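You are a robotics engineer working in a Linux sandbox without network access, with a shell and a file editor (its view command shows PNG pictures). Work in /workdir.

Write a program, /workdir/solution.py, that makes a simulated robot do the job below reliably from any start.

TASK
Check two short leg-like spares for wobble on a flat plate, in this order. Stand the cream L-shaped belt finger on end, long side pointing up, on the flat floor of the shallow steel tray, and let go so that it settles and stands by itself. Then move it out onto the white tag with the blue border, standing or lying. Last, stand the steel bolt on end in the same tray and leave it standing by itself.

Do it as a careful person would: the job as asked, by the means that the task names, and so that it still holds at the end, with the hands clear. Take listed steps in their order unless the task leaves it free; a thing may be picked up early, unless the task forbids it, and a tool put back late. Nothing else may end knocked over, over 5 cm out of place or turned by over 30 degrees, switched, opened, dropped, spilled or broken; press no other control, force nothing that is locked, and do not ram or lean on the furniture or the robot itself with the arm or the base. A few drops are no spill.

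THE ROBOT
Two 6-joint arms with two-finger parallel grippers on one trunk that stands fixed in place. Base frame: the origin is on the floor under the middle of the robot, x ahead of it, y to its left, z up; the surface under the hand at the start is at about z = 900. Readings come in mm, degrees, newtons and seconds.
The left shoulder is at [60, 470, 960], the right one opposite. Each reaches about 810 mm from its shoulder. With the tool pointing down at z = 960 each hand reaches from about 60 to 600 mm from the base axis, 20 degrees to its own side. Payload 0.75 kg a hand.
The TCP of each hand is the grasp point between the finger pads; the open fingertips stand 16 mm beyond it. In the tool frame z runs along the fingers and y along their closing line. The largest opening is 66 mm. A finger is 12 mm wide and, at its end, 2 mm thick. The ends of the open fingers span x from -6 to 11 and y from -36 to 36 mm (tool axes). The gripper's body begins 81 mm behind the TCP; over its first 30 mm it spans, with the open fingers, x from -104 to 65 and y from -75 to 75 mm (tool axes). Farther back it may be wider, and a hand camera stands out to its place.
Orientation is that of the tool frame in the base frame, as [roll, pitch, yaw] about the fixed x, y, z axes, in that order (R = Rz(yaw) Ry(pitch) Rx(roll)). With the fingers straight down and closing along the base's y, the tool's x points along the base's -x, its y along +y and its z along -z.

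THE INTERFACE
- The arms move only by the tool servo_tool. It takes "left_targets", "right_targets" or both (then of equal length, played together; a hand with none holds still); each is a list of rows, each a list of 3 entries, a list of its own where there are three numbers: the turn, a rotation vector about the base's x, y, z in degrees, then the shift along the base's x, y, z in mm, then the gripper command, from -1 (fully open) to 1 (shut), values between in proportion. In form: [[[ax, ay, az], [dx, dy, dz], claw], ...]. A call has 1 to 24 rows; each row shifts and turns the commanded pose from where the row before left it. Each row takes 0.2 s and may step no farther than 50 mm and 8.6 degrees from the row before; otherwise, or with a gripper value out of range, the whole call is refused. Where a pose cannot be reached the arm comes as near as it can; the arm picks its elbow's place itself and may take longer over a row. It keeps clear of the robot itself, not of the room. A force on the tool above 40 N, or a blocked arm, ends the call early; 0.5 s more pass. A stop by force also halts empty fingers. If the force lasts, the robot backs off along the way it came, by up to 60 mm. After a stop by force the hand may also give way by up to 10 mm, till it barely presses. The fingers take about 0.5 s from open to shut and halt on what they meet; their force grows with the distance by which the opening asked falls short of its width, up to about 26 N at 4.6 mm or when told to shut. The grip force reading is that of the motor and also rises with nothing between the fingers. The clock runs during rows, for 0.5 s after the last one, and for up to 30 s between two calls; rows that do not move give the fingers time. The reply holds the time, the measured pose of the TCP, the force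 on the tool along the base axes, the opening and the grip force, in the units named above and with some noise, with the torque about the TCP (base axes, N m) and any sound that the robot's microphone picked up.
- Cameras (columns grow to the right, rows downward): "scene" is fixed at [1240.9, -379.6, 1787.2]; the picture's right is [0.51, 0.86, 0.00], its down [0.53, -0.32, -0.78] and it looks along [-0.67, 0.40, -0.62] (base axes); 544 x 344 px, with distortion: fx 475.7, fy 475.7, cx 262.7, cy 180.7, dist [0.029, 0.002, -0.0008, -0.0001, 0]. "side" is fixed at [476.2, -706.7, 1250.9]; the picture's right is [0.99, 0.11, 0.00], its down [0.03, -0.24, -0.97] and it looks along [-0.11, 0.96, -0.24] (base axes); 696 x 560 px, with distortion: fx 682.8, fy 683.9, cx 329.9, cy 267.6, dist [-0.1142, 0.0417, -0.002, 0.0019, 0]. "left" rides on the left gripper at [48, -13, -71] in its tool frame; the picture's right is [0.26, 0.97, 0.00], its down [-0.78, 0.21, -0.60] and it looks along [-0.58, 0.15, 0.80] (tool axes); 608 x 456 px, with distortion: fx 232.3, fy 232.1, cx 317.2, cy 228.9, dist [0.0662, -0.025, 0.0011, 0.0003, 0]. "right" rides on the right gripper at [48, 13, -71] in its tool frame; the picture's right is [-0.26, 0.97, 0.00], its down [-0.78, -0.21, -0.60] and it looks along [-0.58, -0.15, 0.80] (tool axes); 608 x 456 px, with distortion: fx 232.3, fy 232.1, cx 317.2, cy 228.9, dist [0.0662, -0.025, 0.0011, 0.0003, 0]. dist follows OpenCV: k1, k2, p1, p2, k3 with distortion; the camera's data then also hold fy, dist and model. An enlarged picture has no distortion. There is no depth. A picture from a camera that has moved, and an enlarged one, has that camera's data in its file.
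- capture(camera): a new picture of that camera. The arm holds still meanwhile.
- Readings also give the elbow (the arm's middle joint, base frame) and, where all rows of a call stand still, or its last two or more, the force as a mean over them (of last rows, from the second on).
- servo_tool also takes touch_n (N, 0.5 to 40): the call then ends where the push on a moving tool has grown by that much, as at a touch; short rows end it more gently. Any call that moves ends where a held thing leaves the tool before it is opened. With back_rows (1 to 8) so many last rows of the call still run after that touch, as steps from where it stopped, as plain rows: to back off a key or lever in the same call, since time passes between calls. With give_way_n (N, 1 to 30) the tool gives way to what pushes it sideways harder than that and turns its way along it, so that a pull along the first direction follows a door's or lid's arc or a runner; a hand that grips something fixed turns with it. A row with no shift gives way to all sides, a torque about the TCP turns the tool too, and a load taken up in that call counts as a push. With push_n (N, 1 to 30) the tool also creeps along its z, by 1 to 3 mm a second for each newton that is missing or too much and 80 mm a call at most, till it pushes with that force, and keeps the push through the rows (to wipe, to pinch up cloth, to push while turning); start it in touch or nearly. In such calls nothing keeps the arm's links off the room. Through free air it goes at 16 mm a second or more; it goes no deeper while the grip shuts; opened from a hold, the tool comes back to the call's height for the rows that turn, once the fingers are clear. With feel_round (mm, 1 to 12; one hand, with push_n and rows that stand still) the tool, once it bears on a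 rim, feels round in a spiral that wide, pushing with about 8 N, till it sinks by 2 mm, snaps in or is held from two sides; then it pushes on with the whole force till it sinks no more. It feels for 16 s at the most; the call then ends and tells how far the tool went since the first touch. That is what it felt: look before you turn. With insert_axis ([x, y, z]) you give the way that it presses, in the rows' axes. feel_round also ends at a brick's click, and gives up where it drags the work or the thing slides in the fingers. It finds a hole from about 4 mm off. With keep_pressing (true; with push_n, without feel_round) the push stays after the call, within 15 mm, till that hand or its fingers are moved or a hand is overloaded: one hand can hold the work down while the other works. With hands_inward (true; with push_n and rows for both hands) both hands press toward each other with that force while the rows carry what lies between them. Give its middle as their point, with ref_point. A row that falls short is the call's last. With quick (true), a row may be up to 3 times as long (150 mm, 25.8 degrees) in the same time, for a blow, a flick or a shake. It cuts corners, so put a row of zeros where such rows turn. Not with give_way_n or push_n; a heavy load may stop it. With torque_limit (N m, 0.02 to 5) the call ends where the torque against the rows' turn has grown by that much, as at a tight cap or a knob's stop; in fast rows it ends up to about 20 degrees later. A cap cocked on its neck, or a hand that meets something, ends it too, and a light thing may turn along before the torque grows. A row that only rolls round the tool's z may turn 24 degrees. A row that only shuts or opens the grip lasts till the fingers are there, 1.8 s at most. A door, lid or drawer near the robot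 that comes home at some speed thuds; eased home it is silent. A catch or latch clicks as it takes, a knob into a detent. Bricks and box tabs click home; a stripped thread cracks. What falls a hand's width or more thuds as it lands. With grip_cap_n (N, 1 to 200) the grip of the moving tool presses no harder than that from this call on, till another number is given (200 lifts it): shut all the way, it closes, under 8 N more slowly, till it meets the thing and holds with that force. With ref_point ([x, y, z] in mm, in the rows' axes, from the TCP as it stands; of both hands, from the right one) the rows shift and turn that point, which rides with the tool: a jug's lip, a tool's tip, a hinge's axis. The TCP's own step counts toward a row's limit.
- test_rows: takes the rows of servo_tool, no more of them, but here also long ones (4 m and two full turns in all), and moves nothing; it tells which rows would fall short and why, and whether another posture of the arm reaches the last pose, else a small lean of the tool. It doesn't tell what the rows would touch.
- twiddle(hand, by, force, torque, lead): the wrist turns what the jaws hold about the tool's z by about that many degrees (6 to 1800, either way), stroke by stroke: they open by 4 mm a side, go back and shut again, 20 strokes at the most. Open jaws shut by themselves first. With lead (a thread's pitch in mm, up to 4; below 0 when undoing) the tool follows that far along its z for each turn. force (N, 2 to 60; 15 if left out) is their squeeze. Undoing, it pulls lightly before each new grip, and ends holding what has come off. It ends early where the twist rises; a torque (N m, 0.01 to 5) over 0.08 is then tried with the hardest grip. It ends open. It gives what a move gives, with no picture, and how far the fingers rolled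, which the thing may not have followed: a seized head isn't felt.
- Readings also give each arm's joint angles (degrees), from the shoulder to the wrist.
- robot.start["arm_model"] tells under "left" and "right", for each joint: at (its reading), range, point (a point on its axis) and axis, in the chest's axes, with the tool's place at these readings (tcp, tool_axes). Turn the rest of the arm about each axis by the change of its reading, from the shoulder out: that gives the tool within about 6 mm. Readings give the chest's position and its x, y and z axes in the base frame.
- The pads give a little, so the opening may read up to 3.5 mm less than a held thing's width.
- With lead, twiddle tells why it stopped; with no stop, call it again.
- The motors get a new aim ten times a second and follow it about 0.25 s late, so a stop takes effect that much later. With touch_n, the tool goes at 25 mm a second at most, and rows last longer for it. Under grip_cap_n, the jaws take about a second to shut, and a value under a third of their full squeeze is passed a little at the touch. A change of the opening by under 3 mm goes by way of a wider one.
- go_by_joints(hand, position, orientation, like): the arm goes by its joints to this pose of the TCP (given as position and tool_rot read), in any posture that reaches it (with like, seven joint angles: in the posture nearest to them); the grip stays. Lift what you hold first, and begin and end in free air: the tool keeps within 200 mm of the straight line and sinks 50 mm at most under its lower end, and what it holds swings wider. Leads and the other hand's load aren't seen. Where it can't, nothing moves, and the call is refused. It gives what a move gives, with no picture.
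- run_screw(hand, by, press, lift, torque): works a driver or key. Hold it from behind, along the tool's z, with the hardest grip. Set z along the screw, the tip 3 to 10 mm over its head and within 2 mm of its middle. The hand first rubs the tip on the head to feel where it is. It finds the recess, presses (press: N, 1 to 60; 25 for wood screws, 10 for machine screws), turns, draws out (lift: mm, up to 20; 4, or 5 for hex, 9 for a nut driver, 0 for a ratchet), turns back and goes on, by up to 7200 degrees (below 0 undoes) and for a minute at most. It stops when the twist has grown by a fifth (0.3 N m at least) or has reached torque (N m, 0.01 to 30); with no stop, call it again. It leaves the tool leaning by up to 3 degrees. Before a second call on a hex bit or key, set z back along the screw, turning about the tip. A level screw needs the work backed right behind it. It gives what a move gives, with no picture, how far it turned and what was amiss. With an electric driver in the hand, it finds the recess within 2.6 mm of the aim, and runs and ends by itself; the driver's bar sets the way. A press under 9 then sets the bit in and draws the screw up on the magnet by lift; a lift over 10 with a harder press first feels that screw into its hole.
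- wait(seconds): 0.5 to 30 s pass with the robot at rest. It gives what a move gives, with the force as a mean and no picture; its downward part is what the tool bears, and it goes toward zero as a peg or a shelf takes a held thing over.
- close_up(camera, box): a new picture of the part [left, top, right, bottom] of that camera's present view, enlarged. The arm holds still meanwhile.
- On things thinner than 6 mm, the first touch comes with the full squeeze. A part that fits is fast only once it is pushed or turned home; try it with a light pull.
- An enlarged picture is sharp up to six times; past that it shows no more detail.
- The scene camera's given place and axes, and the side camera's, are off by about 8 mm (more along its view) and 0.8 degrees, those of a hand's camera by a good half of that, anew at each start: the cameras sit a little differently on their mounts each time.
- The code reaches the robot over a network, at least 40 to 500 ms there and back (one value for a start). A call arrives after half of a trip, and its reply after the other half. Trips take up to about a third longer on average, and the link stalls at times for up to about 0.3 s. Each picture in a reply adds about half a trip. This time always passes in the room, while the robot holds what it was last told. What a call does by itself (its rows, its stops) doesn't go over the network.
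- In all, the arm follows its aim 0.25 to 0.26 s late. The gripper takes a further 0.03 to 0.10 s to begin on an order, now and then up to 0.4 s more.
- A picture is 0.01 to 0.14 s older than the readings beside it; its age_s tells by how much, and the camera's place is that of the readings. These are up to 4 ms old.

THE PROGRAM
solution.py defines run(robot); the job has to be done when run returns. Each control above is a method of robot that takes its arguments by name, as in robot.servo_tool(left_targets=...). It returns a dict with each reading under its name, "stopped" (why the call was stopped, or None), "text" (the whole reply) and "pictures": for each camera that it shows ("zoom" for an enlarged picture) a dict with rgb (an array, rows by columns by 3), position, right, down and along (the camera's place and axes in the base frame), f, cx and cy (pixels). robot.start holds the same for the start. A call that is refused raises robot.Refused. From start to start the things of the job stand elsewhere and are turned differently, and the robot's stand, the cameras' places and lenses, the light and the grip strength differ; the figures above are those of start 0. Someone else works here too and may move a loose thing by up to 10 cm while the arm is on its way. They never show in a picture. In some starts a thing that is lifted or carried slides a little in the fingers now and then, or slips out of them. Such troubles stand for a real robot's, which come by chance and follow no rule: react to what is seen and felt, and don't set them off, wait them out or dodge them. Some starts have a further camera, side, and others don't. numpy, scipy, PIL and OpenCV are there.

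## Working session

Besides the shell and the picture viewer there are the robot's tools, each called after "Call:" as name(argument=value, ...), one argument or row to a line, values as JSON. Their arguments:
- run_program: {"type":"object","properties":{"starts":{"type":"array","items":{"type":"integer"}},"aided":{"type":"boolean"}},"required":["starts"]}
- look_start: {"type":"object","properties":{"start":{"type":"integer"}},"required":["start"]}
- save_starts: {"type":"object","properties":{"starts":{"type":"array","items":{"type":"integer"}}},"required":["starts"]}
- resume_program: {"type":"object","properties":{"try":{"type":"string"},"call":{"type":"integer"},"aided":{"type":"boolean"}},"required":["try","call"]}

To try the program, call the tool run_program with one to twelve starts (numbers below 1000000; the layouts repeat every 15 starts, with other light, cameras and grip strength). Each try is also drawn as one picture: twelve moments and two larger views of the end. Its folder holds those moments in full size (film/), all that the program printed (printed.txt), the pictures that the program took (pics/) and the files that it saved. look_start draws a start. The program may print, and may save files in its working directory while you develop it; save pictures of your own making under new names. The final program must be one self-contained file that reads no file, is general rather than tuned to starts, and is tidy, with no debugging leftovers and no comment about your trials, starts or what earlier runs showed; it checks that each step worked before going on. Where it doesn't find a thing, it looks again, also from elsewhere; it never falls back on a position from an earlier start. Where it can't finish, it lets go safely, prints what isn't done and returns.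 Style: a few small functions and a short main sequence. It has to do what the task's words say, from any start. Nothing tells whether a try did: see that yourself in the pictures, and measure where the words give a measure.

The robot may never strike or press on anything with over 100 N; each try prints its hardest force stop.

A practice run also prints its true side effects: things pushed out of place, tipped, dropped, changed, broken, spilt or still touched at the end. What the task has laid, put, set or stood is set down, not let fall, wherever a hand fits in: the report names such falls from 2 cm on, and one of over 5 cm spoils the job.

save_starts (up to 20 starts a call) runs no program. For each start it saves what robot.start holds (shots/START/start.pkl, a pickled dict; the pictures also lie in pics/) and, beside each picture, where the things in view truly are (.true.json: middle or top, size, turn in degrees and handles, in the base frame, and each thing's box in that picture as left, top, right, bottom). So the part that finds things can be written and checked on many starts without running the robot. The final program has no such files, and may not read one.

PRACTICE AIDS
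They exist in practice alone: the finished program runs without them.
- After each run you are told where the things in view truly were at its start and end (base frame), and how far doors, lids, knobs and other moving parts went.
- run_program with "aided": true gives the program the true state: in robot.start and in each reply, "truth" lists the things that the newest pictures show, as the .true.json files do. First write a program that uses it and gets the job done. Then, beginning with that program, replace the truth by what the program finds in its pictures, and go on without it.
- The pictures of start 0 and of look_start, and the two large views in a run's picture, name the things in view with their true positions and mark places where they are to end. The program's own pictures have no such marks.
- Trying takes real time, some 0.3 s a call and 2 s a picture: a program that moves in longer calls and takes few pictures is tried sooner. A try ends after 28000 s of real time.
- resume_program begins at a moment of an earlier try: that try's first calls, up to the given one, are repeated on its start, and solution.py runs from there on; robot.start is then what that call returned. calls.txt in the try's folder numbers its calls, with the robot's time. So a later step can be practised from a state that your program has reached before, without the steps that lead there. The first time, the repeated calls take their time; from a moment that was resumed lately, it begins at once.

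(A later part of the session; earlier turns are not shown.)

```bash
cd /workdir && ls && cat build.sh && wc -l src/*.py && cat src/a_head.py src/b_shapes.py src/c_view.py
```

```text
build.sh
dev
m.png
m_scene.png
mont.py
pics
runs
shots
solution.py
src
src_v1
src_v2
src_v3
start0
tab.py
#!/bin/bash
cd /workdir
cat src/[a-g]_*.py > solution.py
if [ "$1" != final ]; then cat dev/hooks.py >> solution.py; fi
python3 -c "import ast;ast.parse(open('solution.py').read())"; wc -l solution.py
   80 src/a_head.py
  131 src/b_shapes.py
  210 src/c_view.py
  159 src/d_arm.py
  161 src/e_bench.py
  140 src/f_plan.py
  130 src/g_steps.py
 1011 total
"""Stand the belt finger in the tray, move it onto the tag, then stand the bolt in the tray.

Things are found by fitting their outlines to enlarged pictures. A lying part is gripped with the
hand leaning one way and set down with it leaning the other way, which stands the part on end.
Poses are 4 x 4 matrices in the base frame, lengths are in mm and angles in degrees.
"""
from collections import namedtuple
from contextlib import suppress
from functools import lru_cache, partial
from itertools import product
from operator import itemgetter

import cv2
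import numpy as np
from scipy.ndimage import map_coordinates, maximum_filter1d
from scipy.spatial import ConvexHull
from scipy.spatial.transform import Rotation

BENCH = 900.0
X, Y, Z = np.eye(3)
first = itemgetter(0)


class Setback(Exception):
    """A step did not work out; looking again and repeating it may help."""


# ---------------------------------------------------------------- geometry

def spin(axis, degrees=1.0):
    return cv2.Rodrigues(np.radians(np.asarray(axis, float) * degrees))[0]


def pose(rotation=np.eye(3), position=(0, 0, 0)):
    result = np.eye(4)
    result[:3, :3], result[:3, 3] = rotation, position
    return result


def inverse(a):
    return np.linalg.inv(a)


def apply(a, points):
    return np.asarray(points, float) @ a[:3, :3].T + a[:3, 3]


def shifted(a, by):
    return pose(a[:3, :3], a[:3, 3] + by)


def turned(a, rotation, about):
    return pose(rotation @ a[:3, :3], about + rotation @ (a[:3, 3] - about))


def turn_between(a, b):
    """The rotation vector that takes the orientation of pose a to that of pose b."""
    return Rotation.from_matrix(b[:3, :3] @ a[:3, :3].T).as_rotvec(degrees=True)


def length(v):
    return np.linalg.norm(v, axis=-1)


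def unit(v):
    return v / np.maximum(length(v), 1e-9)[..., None]


def heading(x, y):
    return np.degrees(np.arctan2(y, x))


def arccos(cosine):
    return np.degrees(np.arccos(np.clip(cosine, -1, 1)))


def angle(a, b):
    return arccos(unit(a) @ unit(b))


# ---------------------------------------------------------------- shapes

def block(xs, ys, zs):
    return np.array(list(product(xs, ys, zs)), float)


def prism(sides, radius, zs):
    turns = (np.arange(sides) + 0.5) * 2 * np.pi / sides
    return np.array([[radius * np.cos(t), radius * np.sin(t), z] for t in turns for z in zs])


def walls(outer, inner, floor, top):
    """Four mitred walls between two rectangles, each given as (x0, x1, y0, y1)."""
    corners = [(0, 2), (1, 2), (1, 3), (0, 3), (0, 2)]
    return [np.array([[box[i], box[j], z] for i, j in corners[k:k + 2]
                      for box, low in ((outer, 0), (inner, floor)) for z in (low, top)]) for k in range(4)]


class Shape:
    """A union of convex solids, with sample points along the edges of all but the fillers."""

    def __init__(self, solids, spacing, fillers=(), creases=True):
        hulls = [ConvexHull(s) for s in [*solids, *fillers]]
        self.planes = [np.unique(h.equations.round(5), axis=0) for h in hulls]
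        self.corners = np.vstack(solids)
        self.middle = (self.corners.min(0) + self.corners.max(0)) / 2
        self.radius = length(self.corners - self.middle).max()
        samples = []
        for hull in hulls[:len(solids)]:
            for i, k in product(range(len(hull.simplices)), range(3)):
                j = hull.neighbors[i, k]
                a, b = hull.points[np.delete(hull.simplices[i], k)]
                faces = hull.equations[[i, j], :3]
                if i < j and faces[0] @ faces[1] < 0.999:
                    count = int(length(b - a) / spacing + 0.5)
                    samples += [[a + (b - a) * (n + 0.5) / count, unit(b - a), *faces] for n in range(count)]
        self.points, self.along, self.face_a, self.face_b = np.array(samples).transpose(1, 0, 2)
        self.sharp = creases & ((self.face_a * self.face_b).sum(1) < 0.8)

    def blocks(self, eye, points, upto=1.0):
        """Which rays from the eye through the points meet the shape within that share of the way."""
        met = np.zeros(len(points), bool)
        for planes in self.planes:
            rate = (points - eye) @ planes[:, :3].T
            at = -(planes[:, :3] @ eye + planes[:, 3]) / np.where(rate == 0, 1e-9, rate)
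            enter = np.maximum(np.where(rate < 0, at, 0).max(1), 0)
            met |= enter < np.minimum(np.where(rate >= 0, at, np.inf).min(1), upto)
        return met

    def edges(self, eye):
        """The edge samples seen from the eye: points, directions, and which of them are outlines."""
        rays = eye - self.points
        front_a, front_b = (rays * self.face_a).sum(1) > 0, (rays * self.face_b).sum(1) > 0
        outline = front_a ^ front_b
        seen = np.flatnonzero(outline | (front_a & self.sharp))
        lifted = self.points[seen] + 0.1 * unit(self.face_a + self.face_b)[seen] + 0.5 * unit(rays[seen])
        seen = seen[~self.blocks(eye, lifted)]
        return self.points[seen], self.along[seen], outline[seen]

    def probes(self, eye, count=48):
        """Points on the seen edges, their directions, and points just inside and just outside the outline."""
        points, along, outline = self.edges(eye)
        groups, across = [points, along], unit(np.cross(along, points - eye))[outline]
        for offset, inside in ((2.5, True), (4.0, False)):
            near = np.vstack([points[outline] + offset * across, points[outline] - offset * across])
            groups.append(near[self.blocks(eye, near, np.inf) == inside])
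        return [group[np.linspace(0, len(group) - 1, count).astype(int)] for group in groups]

    def distance(self, place, points):
        """About how far the nearest of the points is from the shape; below zero inside it."""
        near = points[length(points - apply(place, self.middle)) < self.radius + 50]
        local = apply(inverse(place), near).T
        return min((planes[:, :3] @ local + planes[:, 3:]).max(0).min(initial=50) for planes in self.planes)

    def height(self, place):
        return apply(place, self.corners)[:, 2].min() - BENCH

    def resting(self, rotation, spot):
        """The pose in which it rests on the bench, so turned, with its middle over the spot."""
        place = pose(rotation, spot - rotation @ self.middle)
        return shifted(place, -self.height(place) * Z)


# rests: the ways a thing lies on the bench; leans: the ways it may lie on a rim; tint: its colour against
# the bench's. A part's z runs up from the face it is to stand on, and the finger's foot points along x.
# A site has spots to set a part on.
Thing = namedtuple("Thing", "name shape tint rests leans spots", defaults=[[np.eye(3)], [], []])
BLADE = [(-12, 0), (12, 0), (12, 82), (-2, 98), (-8, 98), (-12, 90)]
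FINGER = Thing(
    "belt finger",
    Shape([np.array([[x, y, z] for x in (0, 6) for y, z in BLADE]), block((6, 30), (-12, 12), (0, 6))], 3),
    tint=0.023, rests=[np.eye(3), spin(Y, -90), spin(X, 90), spin(X, -90), spin(Y, 104.5)],
    leans=[spin(Y, -74), spin(Y, -103), spin(X, 74), spin(X, -74), spin(Y, 88)])
BOLT = Thing(
    "bolt", Shape([prism(6, 9.6, (0, 7)), prism(16, 4.8, (7, 57.5))], 1.6),
    tint=-0.031, rests=[np.eye(3), spin(Y, -93.5)], leans=[spin(Y, -72), spin(Y, -115)])
SIDES = walls((-50, 50, -75, 75), (-49, 49, -74, 74), 1, 18)
RIM = Shape(SIDES, 2)
TRAY = Thing(
    "tray", Shape(SIDES, 5, [block((-49, 49), (-74, 74), (0, 0.8))]),
    tint=-0.031, spots=[(0, 0, 1), (0, 30, 1), (0, -30, 1), (15, 0, 1), (-15, 0, 1)])
TAG = Thing(
    "tag", Shape(walls((-60, 60, -35, 35), (-55, 42, -30, 30), 0, 1), 5),
    tint=-0.25, spots=[(0, 0, 1), (18, 0, 1), (-22, 0, 1)])

# The gripper, in the tool frame.
PINCH = np.array([1, 0, 5])
BODY = Shape([block((-104, 65), (-75, 75), (-125, -81)), block((-28, 55), (-70, 70), (-81, -55)),
              block((-40, 40), (-40, 40), (-240, -125))], 30)


@lru_cache
def jaws(gap):
    wedge = np.array([[x, y, 16.4] for x in (-2.3, 8) for y in (0.2, 0.4)]
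                     + [[x, y, -60] for x in (-27.4, 24.5) for y in (6.5, 30.5)])
    knuckle = block((-22, 26), (6, 48), (-66, -36))
    wedges, knuckles = ([(solid + Y * gap / 2) * [1, side, 1] for side in (1, -1)] for solid in (wedge, knuckle))
    return Shape(wedges, 1.5, knuckles, creases=False)


@lru_cache
def bite(gap):
    """The jaws with all that they would close on."""
    return Shape([jaws(gap).corners], 30, [block((-22, 26), (-48 - gap / 2, 48 + gap / 2), (-66, -36))])


def tip_height(hand, gap):
    """How far the lowest corner of the pads is above the bench."""
    return apply(hand, block((-6, 10), (-gap / 2, gap / 2), [16]))[:, 2].min() - BENCH


# ---------------------------------------------------------------- pictures

def blur(image, sigma):
    return cv2.GaussianBlur(image, (0, 0), max(sigma, 0.3))


def camera_pose(picture):
    axes = Rotation.from_matrix(np.array([picture[k] for k in ("right", "down", "along")]).T)
    return pose(axes.as_matrix(), picture["position"])


def pixels(picture, camera, points):
    local = apply(inverse(camera), points)
    return local[..., :2] / np.maximum(local[..., 2:], 1.0) * picture["f"] + [picture["cx"], picture["cy"]]


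def clearness(slopes, normals):
    """How steeply light and tint change across an edge with these normals, and how clear an edge that makes."""
    nx, ny = normals[..., 0], normals[..., 1]
    across = np.hypot(slopes[0] * nx + slopes[1] * ny, slopes[2] * nx + slopes[3] * ny)
    lengthwise = np.hypot(slopes[0] * ny - slopes[1] * nx, slopes[2] * ny - slopes[3] * nx)
    clear = np.maximum(across - lengthwise, 0) ** 2
    return across, clear / (clear + 0.014 ** 2)


class View:
    """An enlarged picture, the pose of its camera and the shapes known to stand in the way."""

    def __init__(self, picture, camera, neutral=0.0, screens=()):
        self.picture, self.camera, self.screens = picture, camera, list(screens)
        self.eye = camera[:3, 3]
        rgb = picture["rgb"].astype(np.float32) + 12
        self.size = np.array(rgb.shape[1::-1])
        self.light = blur(rgb.mean(2), 0.8)
        self.tint = blur(np.log(rgb) @ np.float32([-0.3, 1, -0.7]), 1.3) - np.float32(neutral)
        self.slopes = [cv2.Sobel(image, cv2.CV_32F, *order) * gain / 8
                       for image, gain in ((self.light, 1 / cv2.dilate(self.light, np.ones((7, 7)))), (self.tint, 4))
                       for order in ((1, 0), (0, 1))]

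    def project(self, points):
        return pixels(self.picture, self.camera, points)

    def scale(self, point):
        """Pixels to the millimetre at that point."""
        return self.picture["f"] / max(apply(inverse(self.camera), point)[2], 1.0)

    def shows(self, points):
        spots = self.project(points)
        seen = np.all((spots > 3) & (spots < self.size - 4), axis=-1)
        for shape, place in self.screens:
            local = inverse(place)
            seen &= ~shape.blocks(apply(local, self.eye), apply(local, points))
        return seen

    def sample(self, image, spots):
        return map_coordinates(image, [spots[..., 1], spots[..., 0]], order=1, mode="nearest")

    def ignore(self, shape, place):
        """Rub out the edges of something that has been found already."""
        points, along, _ = shape.edges(apply(inverse(place), self.eye))
        strokes = self.project(apply(place, np.stack([points - 3 * along, points + 3 * along], 1)))
        for slope in self.slopes:
            cv2.polylines(slope, np.int32(strokes.round()), False, 0, int(3 + 1.5 * self.scale(place[:3, 3])))

    def likeness(self, thing, scale):
        """How much each pixel looks like the thing."""
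        if thing.tint is None:
            return np.clip(2 - 3 * self.light / np.percentile(self.light, 90), 0, 1)
        share = (self.tint - np.median(np.append(self.tint[np.abs(self.tint) < 0.014], np.float32(0)))) / thing.tint
        alike = np.clip(np.minimum(share / 0.7, (2.6 - share) / 0.6), 0, 1)
        if thing is BOLT:       # its thread glitters, unlike the tray
            alike *= blur(np.minimum(np.hypot(*self.slopes[:2]) / 0.06, 1), 0.7 * scale)
        return blur(alike, 0.6 * scale)

    def normals(self, points, along):
        return unit(self.project(points + 0.5 * along) - self.project(points))[:, ::-1] * [1, -1]

    def edge_maps(self, slack):
        """For each of eight normals, how clear an edge runs within slack pixels."""
        slopes, size = [blur(s, 1) * 1.3 for s in self.slopes], 2 * int(slack + 0.5) + 1
        disc = cv2.getStructuringElement(cv2.MORPH_ELLIPSE, (size, size))
        return [blur(cv2.dilate(clearness(slopes, np.float32([np.cos(a), np.sin(a)]))[1], disc), slack)
                for a in np.arange(8) * np.pi / 8]

    def edge_offsets(self, shape, place, reach):
        """For the visible edge samples: points, image normals, offset to the best edge and its strength."""
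        points, along, _ = shape.edges(apply(inverse(place), self.eye))
        points, along = apply(place, points), along @ place[:3, :3].T
        seen = self.shows(points)
        points, normals = points[seen], self.normals(points[seen], along[seen])
        steps = np.arange(-reach - 0.5, reach + 1, 0.5)
        lines = self.project(points)[:, None] + steps[:, None] * normals[:, None]
        grid = np.array([lines + k * normals[:, None, ::-1] * [1, -1] for k in (-2, 0, 2)])
        across, clear = clearness([self.sample(s, grid).mean(0) for s in self.slopes], normals[:, None])
        before, peak, after = across[:, :-2], across[:, 1:-1], across[:, 2:]
        strength = clear[:, 1:-1] * ((peak >= before) & (peak > after))
        offsets = steps[1:-1] + 0.25 * (before - after) / np.minimum(before + after - 2 * peak, -1e-9)
        best = np.arange(len(points)), (strength * np.exp(-(steps[1:-1] / reach) ** 2)).argmax(1)
        return points, normals, np.clip(offsets[best], -reach, reach), strength[best]

    def refine(self, shape, place, guess, spread, axes):
        """Fit the edges; spread is how far the pose may be from the guess, along and about the axes."""
        prior = 1 / np.square(spread)
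        widest = np.clip(2.5 * self.scale(apply(place, shape.middle)), 3, 16)
        for reach in np.round(np.geomspace(widest, 2.5, 8) * 2) / 2:
            points, normals, offsets, strength = self.edge_offsets(shape, place, reach)
            centre, spots, step = apply(place, shape.middle), self.project(points), np.zeros(6)
            change = np.ravel([centre - apply(guess, shape.middle), turn_between(guess, place)] @ axes)
            moves = [*axes.T] + [np.radians(np.cross(a, points - centre)) for a in axes.T]
            rates = np.stack([((self.project(points + 0.01 * m) - spots) * normals).sum(1) * 100 for m in moves], 1)
            for _ in range(4):
                weight = strength / (1 + ((offsets - rates @ step) / (0.4 * reach)) ** 2) / (0.6 * reach) ** 2
                step = np.linalg.solve(rates.T * weight @ rates + np.diag(prior),
                                       rates.T @ (weight * offsets) - prior * change)
            place = shifted(turned(place, spin(axes @ step[3:]), centre), axes @ step[:3])
        return place

    def support(self, shape, place):
        """How well the picture confirms the weaker half of the shape's edges; little if few are in sight."""
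        tolerance = max(1.2, 0.55 * self.scale(apply(place, shape.middle)))
        points, _, offsets, strength = self.edge_offsets(shape, place, np.ceil(2 * tolerance))
        if len(points) < 12:
            return 0.0
        order = heading(*(self.project(points) - self.project(points).mean(0)).T).argsort()
        sectors = np.array_split((strength * np.exp(-0.5 * (offsets / tolerance) ** 2))[order], 6)
        in_sight = len(points) / len(shape.edges(apply(inverse(place), self.eye))[0])
        return np.mean(sorted(map(np.mean, sectors))[:3]) * min(in_sight / 0.35, 1)

    def sweep(self, maps, shape, place, shifts):
        """A quick score for each shift of the pose, from maps of likeness and of edges stacked in one image."""
        def mean(points, layers=0):
            local = apply(inverse(self.camera) @ place, points).astype(np.float32)
            gain = np.float32(self.picture["f"]) / np.maximum(offsets[:, 2:] + local[:, 2], 1)
            u, v = ((offsets[:, k, None] + local[:, k]) * gain + np.float32(self.picture[c])
                    for k, c in enumerate(("cx", "cy")))
            v = np.clip(v, -1, int(self.size[1])) + np.float32(layers * (self.size[1] + 1))
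            return cv2.remap(maps, u, v, cv2.INTER_NEAREST, borderValue=0).mean(1)

        offsets = (shifts @ self.camera[:3, :3]).astype(np.float32)
        edges, along, inside, outside = shape.probes(apply(inverse(place), self.eye))
        ways = np.round(heading(*self.normals(apply(place, edges), along @ place[:3, :3].T).T) / 22.5) % 8
        return mean(edges, 1 + ways) * np.clip(0.4 + mean(inside) - mean(outside), 0, 1)

    def fits(self, thing, places, shifts, spread, axes=np.eye(3)):
        """Try each pose at each shift and refine the likeliest; gives scores and poses, the best first."""
        def fit(place, guess):
            place = self.refine(shape, place, guess, spread, axes)
            probes = [apply(place, points) for points in shape.probes(apply(inverse(place), self.eye))[2:]]
            alike = [self.sample(likeness, self.project(points[self.shows(points)])) for points in probes]
            inside, outside = (values.sum() / max(len(values), 1) for values in alike)
            return self.support(shape, place) * np.clip(0.4 + inside - outside, 0, 1), place, guess

        shape, scale = thing.shape, self.scale(apply(places[0], thing.shape.middle))
        likeness = self.likeness(thing, scale)
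        maps = np.vstack([np.pad(layer, ((0, 1), (0, 0))) for layer in (likeness, *self.edge_maps(scale))])
        rough, tried, fits = [], [], []
        for place in places:
            scores = self.sweep(maps, shape, place, shifts)
            for _ in range(4):
                rough.append((scores.max(), shifted(place, shifts[scores.argmax()])))
                scores[length(shifts - shifts[scores.argmax()]) < 7] = 0
        for _, place in sorted(rough, key=first, reverse=True):
            corners = apply(place, shape.corners)
            if len(tried) < 16 and all(length(corners - other).max() > 4 + shape.radius / 12 for other in tried):
                tried.append(corners)
                fits.append(fit(place, place))
        for _ in range(2):
            _, place, guess = max(fits, key=first)
            middle = apply(place, shape.middle)
            nudges = np.vstack([3 * place[:3, :3].T, np.outer([5, 12], unit(middle - self.eye))])
            fits += [fit(shifted(place, nudge), guess) for nudge in np.vstack([nudges, -nudges])]
            fits += [fit(turned(place, spin(axis, by), middle), guess)
                     for axis, play in zip(axes.T, spread[3:]) for by in (-4, 4) if play > 2]
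        return [f[:2] for f in sorted(fits, key=first, reverse=True)]

    def search(self, thing, ways, centre, reach, play=2):
        """Look for the thing on the bench within reach of the centre, tilted to within some play of those ways."""
        shape, line = thing.shape, np.arange(-reach, reach + 0.1, max(2.5, reach / 40))
        places = [shape.resting(spin(Z, yaw) @ way, centre) for way in ways for yaw in range(0, 360, 9)]
        fits = self.fits(thing, places, block(line, line, [0]), [20, 20, 8, play, play, 10])
        rays = [apply(place, shape.middle) - self.eye for _, place in fits]
        return [(score, shifted(place, -ray * shape.height(place) / ray[2])) for (score, place), ray in zip(fits, rays)]


def bench_tint(picture):
    """The tint in which a camera shows the bare bench, from one of its whole pictures."""
    view = View(picture, camera_pose(picture))
    points = block(range(340, 700, 10), range(-450, 451, 10), [BENCH])
    spots = view.project(points[view.shows(points)])
    light = view.sample(view.light, spots)
    return np.median(view.sample(view.tint, spots)[light > 0.6 * np.percentile(light, 85)])


def look(robot, name, camera, points, screens=()):
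    """A close-up by that camera of the box round the points, or None if they are out of its view."""
    whole = robot.start["pictures"][name]
    size = np.array(whole["rgb"].shape[1::-1])
    spots = np.clip(pixels(whole, camera, points), 0, size)
    if np.ptp(spots, axis=0).min() < 12:
        return None
    half = np.maximum(np.ptp(spots, axis=0), size / 6) / 2
    middle = np.clip((spots.min(0) + spots.max(0)) / 2, half, size - half)
    reply = robot.close_up(camera=name, box=[int(v) for v in (*(middle - half), *(middle + half))])
    return View(reply["pictures"]["zoom"], camera, bench_tint(whole), screens)


def around(shape, place, margin):
    return (apply(place, shape.corners)[:, None] + block((-margin, margin), (-margin, margin), (-8, 8))).reshape(-1, 3)
```

```bash
cd /workdir && cat src/d_arm.py src/e_bench.py
```

```text
# ---------------------------------------------------------------- arms

UPPER_ARM, FOREARM, HAND, CRANK = 305.94, 300.0, 200.0, 11.31
LIMITS = np.array([[-175, -104, 2, -175, -105, -175], [175, 70, 178, 175, 126, 175]])
PLAY = np.array([0.14, 1.3, 0.4, 0.35, 0.45, 0.25])        # how far a joint's aim must lead it to move it
SAG = 0.003                                                 # how far the shoulder gives for each mm of reach
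SHOULDER = np.eye(6)[1]
OPEN, SHUT, EMPTY = 66, 0, 1.5


def leaning(yaw, tilt):
    """The tool pointing down, then leant by tilt so that it points toward yaw with its camera underneath."""
    return spin(Z, yaw) @ spin(Y, 180 - tilt)


def upward(hand):
    """The direction nearest to up in which the hand can move without the jaws shifting sideways."""
    return unit(Z - hand[2, 1] * hand[:3, 1])


class Arm:
    """One arm: its kinematics, its moves, and what its hand camera sees."""

    def __init__(self, robot, name, side):
        self.robot, self.name, self.side = robot, name, side
        self.shoulder = np.array([60, 470 * side, 960])
        self.parking = pose(leaning(20 * side, 0), [200, 560 * side, 1150])
        self.slack, self.opening, self.part, self.held, self.mount = np.zeros(6), OPEN, None, None, None
        self.read(robot.start)

    def read(self, reply):
        turn = Rotation.from_euler("xyz", reply[f"{self.name}_tool_rot"], degrees=True)
        self.pose = pose(turn.as_matrix(), reply[f"{self.name}_position"])
        self.bend = np.copysign(1, reply[f"{self.name}_joint angles"][5])
        self.joints = self.solve(self.pose, self.bend)
        self.gap = reply[f"{self.name}_finger_gap"]

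    def forward(self, q):
        waist = spin(Z, q[0])
        forearm = waist @ spin(Y, q[1] + q[2] - 90)
        tool = forearm @ spin(X, q[3]) @ spin(Y, q[4]) @ spin(X, q[5]) @ spin(Y, 90)
        elbow = self.shoulder + waist @ spin(Y, q[1] + CRANK) @ Z * UPPER_ARM
        return pose(tool, elbow + forearm @ X * FOREARM + tool @ Z * HAND)

    def wrist(self, hand):
        return apply(hand, -HAND * Z) - self.shoulder

    def solve(self, hand, bend=1):
        wrist = self.wrist(hand)
        span, yaw, rise = length(wrist), heading(*wrist[:2]), 90 - angle(wrist, Z)
        shoulder = 90 - rise - CRANK - arccos((UPPER_ARM ** 2 + span ** 2 - FOREARM ** 2) / (2 * UPPER_ARM * span))
        dip = arccos((FOREARM ** 2 + span ** 2 - UPPER_ARM ** 2) / (2 * FOREARM * span)) - rise
        m = (spin(Z, yaw) @ spin(Y, dip)).T @ hand[:3, :3] @ spin(Y, -90)
        return np.array([yaw, shoulder, dip + 90 - shoulder, heading(-bend * m[2, 0], bend * m[1, 0]),
                         bend * arccos(m[0, 0]), heading(bend * m[0, 2], bend * m[0, 1])])

    def strain(self, hand):
        """How awkward the pose is. With the elbow near straight, its friction reads as a force and stops the arm."""
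        q = self.solve(hand)
        if q[2] < 36 or hand[2, 2] > -0.25 or np.any(q < LIMITS[0] + 12) or np.any(q > LIMITS[1] - 12):
            return np.inf
        return (max(72 - q[2], 0) / 7) ** 2 + (max(30 - q[4], 0) / 8) ** 2 + (q[3] ** 2 + q[5] ** 2) / 200 ** 2

    def send(self, steps, **options):
        rows = [[list(map(float, turn)), list(map(float, shift)), 1 - self.opening / 33] for turn, shift in steps]
        for begin in range(0, len(rows), 24):
            reply = self.robot.servo_tool(**{f"{self.name}_targets": rows[begin:begin + 24]}, **options)
            self.read(reply)
            if reply["stopped"]:
                self.slack = PLAY * SHOULDER        # the aim is now the measured pose, so the arm will sag from it
                raise Setback(f"the {self.name} arm was stopped: {reply['stopped']}")

    def follow(self, path, pace):
        """Run along a joint path, easing in and out and making up for the joints' play and sag."""
        aims = []
        for before, after in zip([self.joints, self.joints, *path], [self.joints, *path]):
            self.slack = np.clip(self.slack + 6 * (after - before), -PLAY, PLAY)
            reach = length((self.forward(after)[:3, 3] - self.shoulder)[:2])
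            aims.append(after + self.slack - SAG * reach * SHOULDER)
        along = np.cumsum([0] + [max(length(turn) / 7, length(shift) / 40, 1e-6) for turn, shift in self.steps(aims)])
        marks = along[-1] * (1 - np.cos(np.linspace(0, np.pi, int(1.6 * along[-1] / pace) + 3))) / 2
        self.send(self.steps(np.transpose([np.interp(marks, along, joint) for joint in np.transpose(aims)])))

    def steps(self, path):
        poses = [self.forward(q) for q in path]
        return [(turn_between(a, b), b[:3, 3] - a[:3, 3]) for a, b in zip(poses, poses[1:])]

    def glide(self, target, passes=1, pace=0.35):
        """Go straight to the target; further passes correct what the soft joints leave over."""
        for _ in range(passes):
            start = self.pose
            turn, shift = turn_between(start, target), target[:3, 3] - start[:3, 3]
            if length(turn) < 1.2 and length(shift * [1, 1, 0.6]) < 3:
                return
            path = np.array([self.solve(pose(spin(turn, s) @ start[:3, :3], start[:3, 3] + s * shift), self.bend)
                             for s in np.linspace(0, 1, 12)])
            self.follow(np.clip(np.unwrap(path, period=360, axis=0)[1:], *LIMITS), pace)

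    def grip(self, opening):
        self.opening = opening
        self.send(np.zeros((1, 2, 3)))

    def touch_down(self, lowest, way=-Z):
        """Creep down until the hand, or what it holds, bears lightly on something."""
        while self.pose[2, 3] > lowest:
            height, before = self.pose[2, 3], self.joints
            self.send(np.zeros((7, 2, 3)), push_n=3, insert_axis=way.tolist())
            self.slack = np.clip(self.slack + 6 * (self.joints - before), -PLAY, PLAY)
            if height - self.pose[2, 3] < 1 and self.slack[1] > 0:
                return
            self.slack[1] = PLAY[1]
        raise Setback("nothing was felt underneath")

    def calibrate(self):
        """Find how the camera truly sits on the hand from where the open jaws appear."""
        nominal = pose(spin(Z, 90 - 14.83 * self.side) @ spin(X, -36.64), [47.2, -12.9 * self.side, -72.6])
        view = look(self.robot, self.name, nominal, block((-16, 22), (-52, 52), (0, 20)))
        line = np.arange(-16, 17, 2.0)
        places = [pose(position=depth * nominal[:3, 2]) for depth in range(-24, 25, 3)]
        score, place = view.fits(Thing("jaws", jaws(round(self.gap)), None), places,
                                 block(line, line, [0]) @ nominal[:3, :3].T, [6, 6, 6, 0.2, 0.2, 0.2])[0]
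        if score < 0.5:
            raise Setback(f"the {self.name} hand's camera does not show its jaws clearly")
        self.mount = inverse(place) @ nominal

    def view(self, points, screens=()):
        if self.mount is None:
            self.calibrate()
        screens = [(jaws(round(self.gap)), self.pose), *screens]
        return look(self.robot, self.name, self.pose @ self.mount, points, screens)

    def view_past_load(self, points):
        return self.view(points, [(self.part.shape, self.pose @ self.held)] if self.part else [])

    def spot(self, thing, guess, reach):
        """The thing's pose as seen from the hand, which takes out the errors in the hand's own readings."""
        view = self.view_past_load(around(thing.shape, guess, reach + 8))
        line = np.linspace(-reach, reach, 31)
        places = [turned(guess, spin(Z, yaw), apply(guess, thing.shape.middle)) for yaw in range(-15, 16, 5)]
        fits = view and view.fits(thing, places, block(line, line, range(-14, 15, 7)), [20, 20, 15, 4, 4, 8])
        if not fits or fits[0][0] < 0.36:
            raise Setback(f"the {thing.name} is not where it was seen")
        return fits[0][1]

    def check_hold(self, screens=()):
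        """Make sure that the part is still between the jaws, and see whether it has slid."""
        if self.gap < EMPTY:
            raise Setback(f"the {self.part.name} has slipped out of the hand")
        shape, guess, axes = self.part.shape, self.pose @ self.held, self.pose[:3, :3]
        view, line, spread = self.view(around(shape, guess, 18), screens), np.arange(-12, 13, 2.0), [8, 1.5, 8, 2, 8, 2]
        places = [turned(guess, spin(axes[:, 1], a), apply(self.pose, PINCH)) for a in range(-30, 31, 5)]
        fits = view.fits(self.part, places, block(line, [0], line) @ axes.T, spread, axes)
        fits += view.fits(self.part, [guess], np.zeros((1, 3)), spread, axes)
        slides = [length(apply(place, shape.corners) - apply(guess, shape.corners)).mean() for _, place in fits]
        score, place = fits[np.argmax([score - min(slide / 80, 0.15) for (score, _), slide in zip(fits, slides)])]
        if score < 0.28:
            raise Setback(f"the {self.part.name} is not seen in the hand")
        self.held = inverse(self.pose) @ place

# ---------------------------------------------------------------- the bench

TILES = block((420, 630), (-300, -100, 100, 300), [BENCH])
NEAR, WIDE = 30, 125        # how far round a place a close and a wide search reach


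class Bench:
    """Where the things are, as the room's cameras show them, and what stands in the arms' way."""

    def __init__(self, robot):
        self.robot = robot
        self.arms = [Arm(robot, "left", 1), Arm(robot, "right", -1)]
        self.places = {}
        self.clutter, self.front = np.empty((0, 3)), None
        self.offset, self.errors = np.zeros(3), [np.zeros(3)]

    def holder(self):
        return next((arm for arm in self.arms if arm.part), None)

    def centre(self, thing):
        return apply(self.places[thing.name], thing.shape.middle)

    def room_view(self, name, points):
        camera = camera_pose(self.robot.start["pictures"][name])
        return look(self.robot, name, shifted(camera, self.offset * (name == "scene")), points)

    def align(self, thing, seen):
        """The scene camera sits a little off: move all that it showed by what the hands mostly find."""
        self.errors.append(self.offset + (apply(seen, thing.shape.middle) - self.centre(thing)) * [1, 1, 0])
        change = np.median(self.errors, axis=0) - self.offset
        self.offset, self.clutter, self.front = self.offset + change, self.clutter + change, self.front + change[0]
        self.places = {name: shifted(place, change) for name, place in self.places.items()}

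    def viewers(self, near, hands_first):
        """Ways to look at some points: by each camera in the room, and from a hand held high above."""
        rooms = [name for name in ("scene", "side") if name in self.robot.start["pictures"]]
        arms = [self.holder()] if self.holder() else sorted(self.arms, key=lambda arm: length(arm.shoulder - near))
        for eye in arms + rooms if hands_first else rooms + arms:
            self.park()
            if eye in rooms:
                yield partial(self.room_view, eye)
            else:
                way = (near - eye.shoulder) * [1, 1, 0]
                above = eye.shoulder + unit(way) * min(length(way) - 110, 430) + 150 * Z
                self.travel(eye, pose(leaning(heading(*way[:2]), 0), above))
                yield eye.view_past_load

    def last_seen(self, thing):
        return next((self.centre(t) for t in (thing, TRAY) if t.name in self.places), TILES.mean(0))

    def likely(self, thing, place):
        """Whether that is where the thing last was, or a spot where there was nothing to mistake for it."""
        middle, last = apply(place, thing.shape.middle), self.places.get(thing.name)
        if last is not None and length(middle - self.centre(thing)) < 20 and angle(place[:3, 2], last[:3, 2]) < 15:
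            return True
        return self.front is not None and middle[0] > self.front and np.all(length(self.clutter - middle) > 30)

    def search(self, viewer, thing, centre, reach, looks=4):
        """Note the thing's pose if it is within reach of the centre; only a close look centred on it counts."""
        shape, side = thing.shape, reach + thing.shape.radius
        view = viewer(centre * [1, 1, 0] + block((-side, side), (-side, side), (BENCH, BENCH + shape.corners.max())))
        if view is None:
            return False
        if not thing.spots and TRAY.name in self.places:
            view.screens.append((RIM, self.places[TRAY.name]))
            for site in (TRAY, TAG):
                if site.name in self.places:
                    view.ignore(site.shape, self.places[site.name])
        fits = view.search(thing, thing.rests, centre, reach)
        if thing.leans and reach == NEAR and self.front is not None:
            fits += [(score - 0.04, place) for score, place in view.search(thing, thing.leans, centre, reach, 4)]
        score, place = max(fits, key=first)
        middle = apply(place, shape.middle)
        if reach == NEAR and length((middle - centre)[:2]) < 20:
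            if score < (0.36 if self.likely(thing, place) else 0.46):
                return False
            self.places[thing.name] = place
            return True
        others = [apply(p, shape.middle) for s, p in fits if s > 0.22 and reach == WIDE]
        hints = [middle] + [other for other in others if length(other - middle) > NEAR][:1]
        return score > 0.22 and looks > 1 and any(self.search(viewer, thing, h, NEAR, looks - 1) for h in hints)

    def find(self, viewer, thing):
        """Look where the thing last was, then all over the bench."""
        near = self.last_seen(thing)
        areas = [(near, NEAR), (near, WIDE)] if thing.name in self.places else []
        areas += [(tile, WIDE) for tile in sorted(TILES, key=lambda tile: length(tile - near))]
        return any(self.search(viewer, thing, *area) for area in areas)

    def survey(self, things, hands_first=False):
        """Find the things with the hands out of the way, all by one camera if that can be."""
        missing = {thing.name for thing in things}
        for viewer in self.viewers(self.last_seen(things[-1]), hands_first):
            missing -= {thing.name for thing in things if self.find(viewer, thing)}
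            if not missing:
                return self.park()
        raise Setback(f"the {' and the '.join(missing)} cannot be seen")

    def open_air(self, view, columns, doubt):
        """Which points the view shows bare bench through; doubt is how many degrees its aim may be off."""
        floor = columns[0][view.shows(columns[0])]
        level = np.percentile(view.sample(view.light, view.project(floor[length(floor - self.centre(TRAY)) < 250])), 70)
        bare = (view.light > 0.67 * level) & (np.abs(view.tint) < 0.04)
        bare = (bare | (view.light > 0.97 * level)).astype(np.uint8)
        for thing in (TRAY, TAG, FINGER, BOLT):
            outline = view.project(around(thing.shape, self.places[thing.name], 5 + 8 * doubt)).astype(np.int32)
            cv2.fillConvexPoly(bare, cv2.convexHull(outline), 1)
        bare = cv2.morphologyEx(cv2.medianBlur(bare, 5), cv2.MORPH_OPEN, np.ones((9, 9), np.uint8))
        depth = cv2.distanceTransform(bare, cv2.DIST_L2, 3) - 0.5 - np.radians(doubt) * view.picture["f"]
        return np.array([view.shows(layer) & (view.sample(depth, view.project(layer)) > 0) for layer in columns])

    def map_clutter(self):
        """Count as taken each column over a spot where no bare bench shows, up to where some shows past it."""
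        xs, ys = np.arange(200, 820, 14), np.arange(-560, 561, 14)
        columns = np.array([block(xs, ys, [BENCH + z]) for z in range(0, 175, 14)])
        hand_views = [arm.view(columns[0]) for arm in self.arms]
        self.survey([TRAY, TAG, FINGER, BOLT])
        view, tray = self.room_view("scene", columns[0]), self.centre(TRAY)
        free, beyond = self.open_air(view, columns, 0), ~np.array([view.shows(layer) for layer in columns])
        for view in filter(None, hand_views):
            free |= beyond & self.open_air(view, columns, 3)
        ahead = free[0].reshape(len(xs), -1)[:, np.abs(ys - tray[1]) < 200].mean(1) > 0.85
        edge = xs[np.flatnonzero(~ahead & (xs < tray[0] - 60)).max(initial=0)]
        self.front = max(edge + 50, tray[0] - 125)
        self.clutter = columns[~np.logical_or.accumulate(free) & (columns[..., 0] > self.front + 10)] + 7 * Z

    def obstacles(self, but=None):
        things = [t for t in (TRAY, FINGER, BOLT) if t.name in self.places and t is not but]
        return np.vstack([self.clutter] + [apply(self.places[t.name], t.shape.points[::2]) for t in things])

    def travel(self, arm, target):
        """Go by the joints, raising the shoulder only as far as it takes to pass over everything."""
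        points = self.obstacles(but=arm.part)
        shapes = [(BODY, np.eye(4)), (jaws(round(arm.gap)), np.eye(4))]
        if arm.part:
            shapes.append((arm.part.shape, arm.held))

        def clear(q):
            hand = shifted(arm.forward(q), -16 * Z)
            return all(min(shape.height(hand @ at), shape.distance(hand @ at, points)) > 16 for shape, at in shapes)

        path = np.linspace(arm.joints, arm.solve(target), 30)
        lifts = maximum_filter1d([next((a for a in range(40) if clear(q - a * SHOULDER)), 40) for q in path], 3)
        lifts = (lifts - np.abs(np.arange(30) - np.arange(30)[:, None])).max(1)
        arm.follow([*(path - lifts[:, None] * SHOULDER), path[-1]], pace=0.6 if arm.part else 1)

    def park(self):
        for arm in self.arms:
            if not arm.part and length(arm.pose[:3, 3] - arm.parking[:3, 3]) > 60:
                self.travel(arm, arm.parking)

    def shows_done(self, part, site):
        """Whether the part stands in the tray, or rests well within the tag."""
        local = inverse(self.places[site.name]) @ self.places[part.name]
        corners = apply(local, part.shape.corners)
        upright = angle(local[:3, 2], Z) < 10
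        footprint = corners[corners[:, 2] < corners[:, 2].min() + 8] if upright else corners
        inside = np.all(np.abs(footprint[:, :2]) < site.shape.corners.max(0)[:2])
        return inside and (upright or site is TAG)
```

```bash
cd /workdir && cat src/f_plan.py
```

```text
# ---------------------------------------------------------------- planning

DETOUR = 8      # the cost of laying a part down to take it again another way
RISKY = 50      # moves that cost this much are not made
PLAIN = 3.5     # a part on the clear bench needs no pinch with a greater handicap

# Where a part can be pinched: a handicap, the point, the width there, the headings that the hand may point in,
# and how far the jaws' line is banked. The later ones are for a part that lies against or across the tray's rim.
HOLDS = {
    FINGER.name: [(handicap + 2 * (width < 8), (3, 0, z), width, yaws, 0) for handicap, z in ((0, 56), (7, 78), (7, 26))
                  for width, yaws in ((24, (0, 180)), (6, (90, 270)))] + [(7, (22, 0, 3), 6, (90, 180, 270), 90)],
    BOLT.name: [(handicap, (0, 0, z), 9.6, range(0, 360, 12), 0) for handicap, z in ((0, 44), (6, 52), (6, 20))]
    + [(9, (0, 0, 28.75), 57.5, range(0, 360, 90), 90)]}
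Pick = namedtuple("Pick", "arm held width opening")


def pinches(part):
    """Each way to pinch the part, in columns: handicap, width, opening and the hand's pose in the part's frame."""
    rows = []
    for handicap, point, width, yaws, bank in HOLDS[part.name]:
        for yaw, tilt, roll in product(yaws, (36, 48, 54, 60, 66, 90, 105, 120, 135), (0, 180)):
            grasp = pose(spin(Z, yaw) @ spin(X, bank) @ leaning(0, tilt) @ spin(Z, roll), point) @ pose(position=-PINCH)
            if jaws(width + 6).distance(grasp, part.shape.points) > 1.5:
                rows += [(handicap + tight, width, min(round(width + play), OPEN), grasp)
                         for tight, play in ((0, 22), (5, 10))]
    return [np.array(column) for column in zip(*rows)]


def backed(hand, by=75):
    """The hand drawn back from a pose: upward if it leans over its camera's far side, else along the fingers."""
    return shifted(hand, by * (upward(hand) if hand[2, 0] > 0.1 else -hand[:3, 2]))


def lookout(hand):
    """Where the hand waits, and looks, before it sets something down at that pose."""
    return shifted(hand, 42 * Z - 60 * hand[:3, 2] * [1, 1, 0])


class Planner:
    """Chooses arm, grasp and goal by the least strain and the most room."""

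    def __init__(self, bench, part, site):
        self.bench, self.part, self.points = bench, part, bench.obstacles(but=part)
        self.pinches, self.finishes, self.onward, self.goals = pinches(part), {}, {}, []
        for spot, yaw in product(site.spots, range(0, 360, 10)):
            place = part.shape.resting(spin(Z, yaw), apply(bench.places[site.name], spot))
            self.goals.append((length(spot[:2]) / 12, shifted(place, spot[2] * Z)))

    def cost(self, arm, hand, approach, opening, limit=np.inf):
        """What it costs to bring the hand to that pose; infinite as soon as it is known to pass the limit."""
        strain, height = arm.strain(hand), BODY.height(hand)
        if strain >= limit or height < 10:
            return np.inf
        strain = max(strain, arm.strain(approach(hand)))
        if strain >= limit:
            return np.inf
        room = min(BODY.distance(hand, self.points), BODY.distance(approach(hand), self.points), height)
        play = bite(opening).distance(hand, self.points)
        lacks = np.maximum([(28 - room) / 8, (14 - room) / 3, (20 - height) / 2, (6 - play) / 1.4], 0)
        cost = strain + lacks @ lacks
        return cost if cost < RISKY else np.inf

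    def put(self, arm, held, places, limit=np.inf, onward=lambda place: 0):
        """The cheapest of the places to put the part, so held: the whole cost and the part's pose there."""
        best = limit, None
        for extra, place in places:
            if extra < best[0]:
                cost = extra + self.cost(arm, place @ inverse(held), lookout, 40, best[0] - extra)
                if cost < best[0] and cost + onward(place) < best[0]:
                    best = cost + onward(place), place
        return best

    def finish(self, arm, held):
        key = arm.name, tuple(np.round(held / [0.05, 0.05, 0.05, 4]).ravel())
        if key not in self.finishes:
            self.finishes[key] = self.put(arm, held, self.goals)
        return self.finishes[key]

    def picks(self, place):
        """The pinches from above that are level enough for both pads to reach the part, by rising handicap."""
        handicaps, widths, openings, grasps = self.pinches
        hands = place @ grasps
        banks, heights = np.abs(hands[:, 2, 1]), hands[:, 2] @ [*PINCH, 1] - BENCH
        usable = np.flatnonzero((hands[:, 2, 2] < -0.3) & (banks < 0.55) & (banks * openings / 2 < heights))
        for handicap, i in sorted(zip((handicaps + 20 * banks)[usable], usable)):
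            hand = shifted(hands[i], upward(hands[i]) * max(-tip_height(hands[i], openings[i]), 0))
            for arm in self.bench.arms:
                yield handicap, Pick(arm, inverse(hand) @ place, widths[i], openings[i])

    def take(self, place, pick, limit=np.inf):
        return self.cost(pick.arm, place @ inverse(pick.held), backed, pick.opening, limit)

    def direct(self, place, oddest):
        """The cheapest pick that lets the part be stood on the site without changing grip."""
        best = 2 * RISKY, None
        for handicap, pick in self.picks(place):
            if handicap >= min(best[0], oddest):
                break
            cost = handicap + self.take(place, pick, best[0] - handicap)
            if cost < best[0]:
                best = min(best, (cost + self.finish(pick.arm, pick.held)[0], pick), key=first)
        return best

    def regrip(self, place):
        if place.tobytes() not in self.onward:
            self.onward[place.tobytes()] = self.direct(place, PLAIN)[0]
        return self.onward[place.tobytes()]

    def spare_places(self):
        """Ways to leave the part on the clear bench not far from where it was, the nearest first."""
        shape, near, offsets = self.part.shape, self.bench.centre(self.part), np.arange(-180, 181, 30)
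        taken = np.vstack([self.points, apply(self.bench.places[TRAY.name], TRAY.spots)])[:, :2]
        spots = [s for s in near + block(offsets, offsets, [0])
                 if s[0] > self.bench.front + shape.radius and length(taken - s[:2]).min() > shape.radius + 17]
        return [(DETOUR + length(spot - near) / 30, shape.resting(spin(Z, yaw) @ rest, spot))
                for spot in sorted(spots, key=lambda s: length(s - near))
                for rest in self.part.rests[:4] for yaw in range(0, 360, 15)]

    def choose_pick(self):
        """Which arm is to take the part, how it is to sit in the hand, and how wide the jaws are to be."""
        place = self.bench.places[self.part.name]
        best = self.direct(place, np.inf)
        if best[0] > DETOUR:
            spares, picks = self.spare_places(), [(h + self.take(place, pick), pick) for h, pick in self.picks(place)]
            for cost, pick in sorted(picks, key=first)[:40]:
                further, spare = self.put(pick.arm, pick.held, spares, best[0] - cost, self.regrip)
                if spare is not None:
                    best = cost + further, pick
        if best[1] is None:
            raise Setback(f"there is no safe way to take the {self.part.name}")
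        return best[1]

    def choose_goal(self, arm):
        """Where the held part is to go, and whether that is on the site."""
        cost, goal = self.finish(arm, arm.held)
        spare = self.put(arm, arm.held, self.spare_places(), cost, self.regrip)[1] if cost > DETOUR else None
        if spare is None and goal is None:
            raise Setback(f"there is no safe way to set the {self.part.name} down")
        return (goal, True) if spare is None else (spare, False)
```

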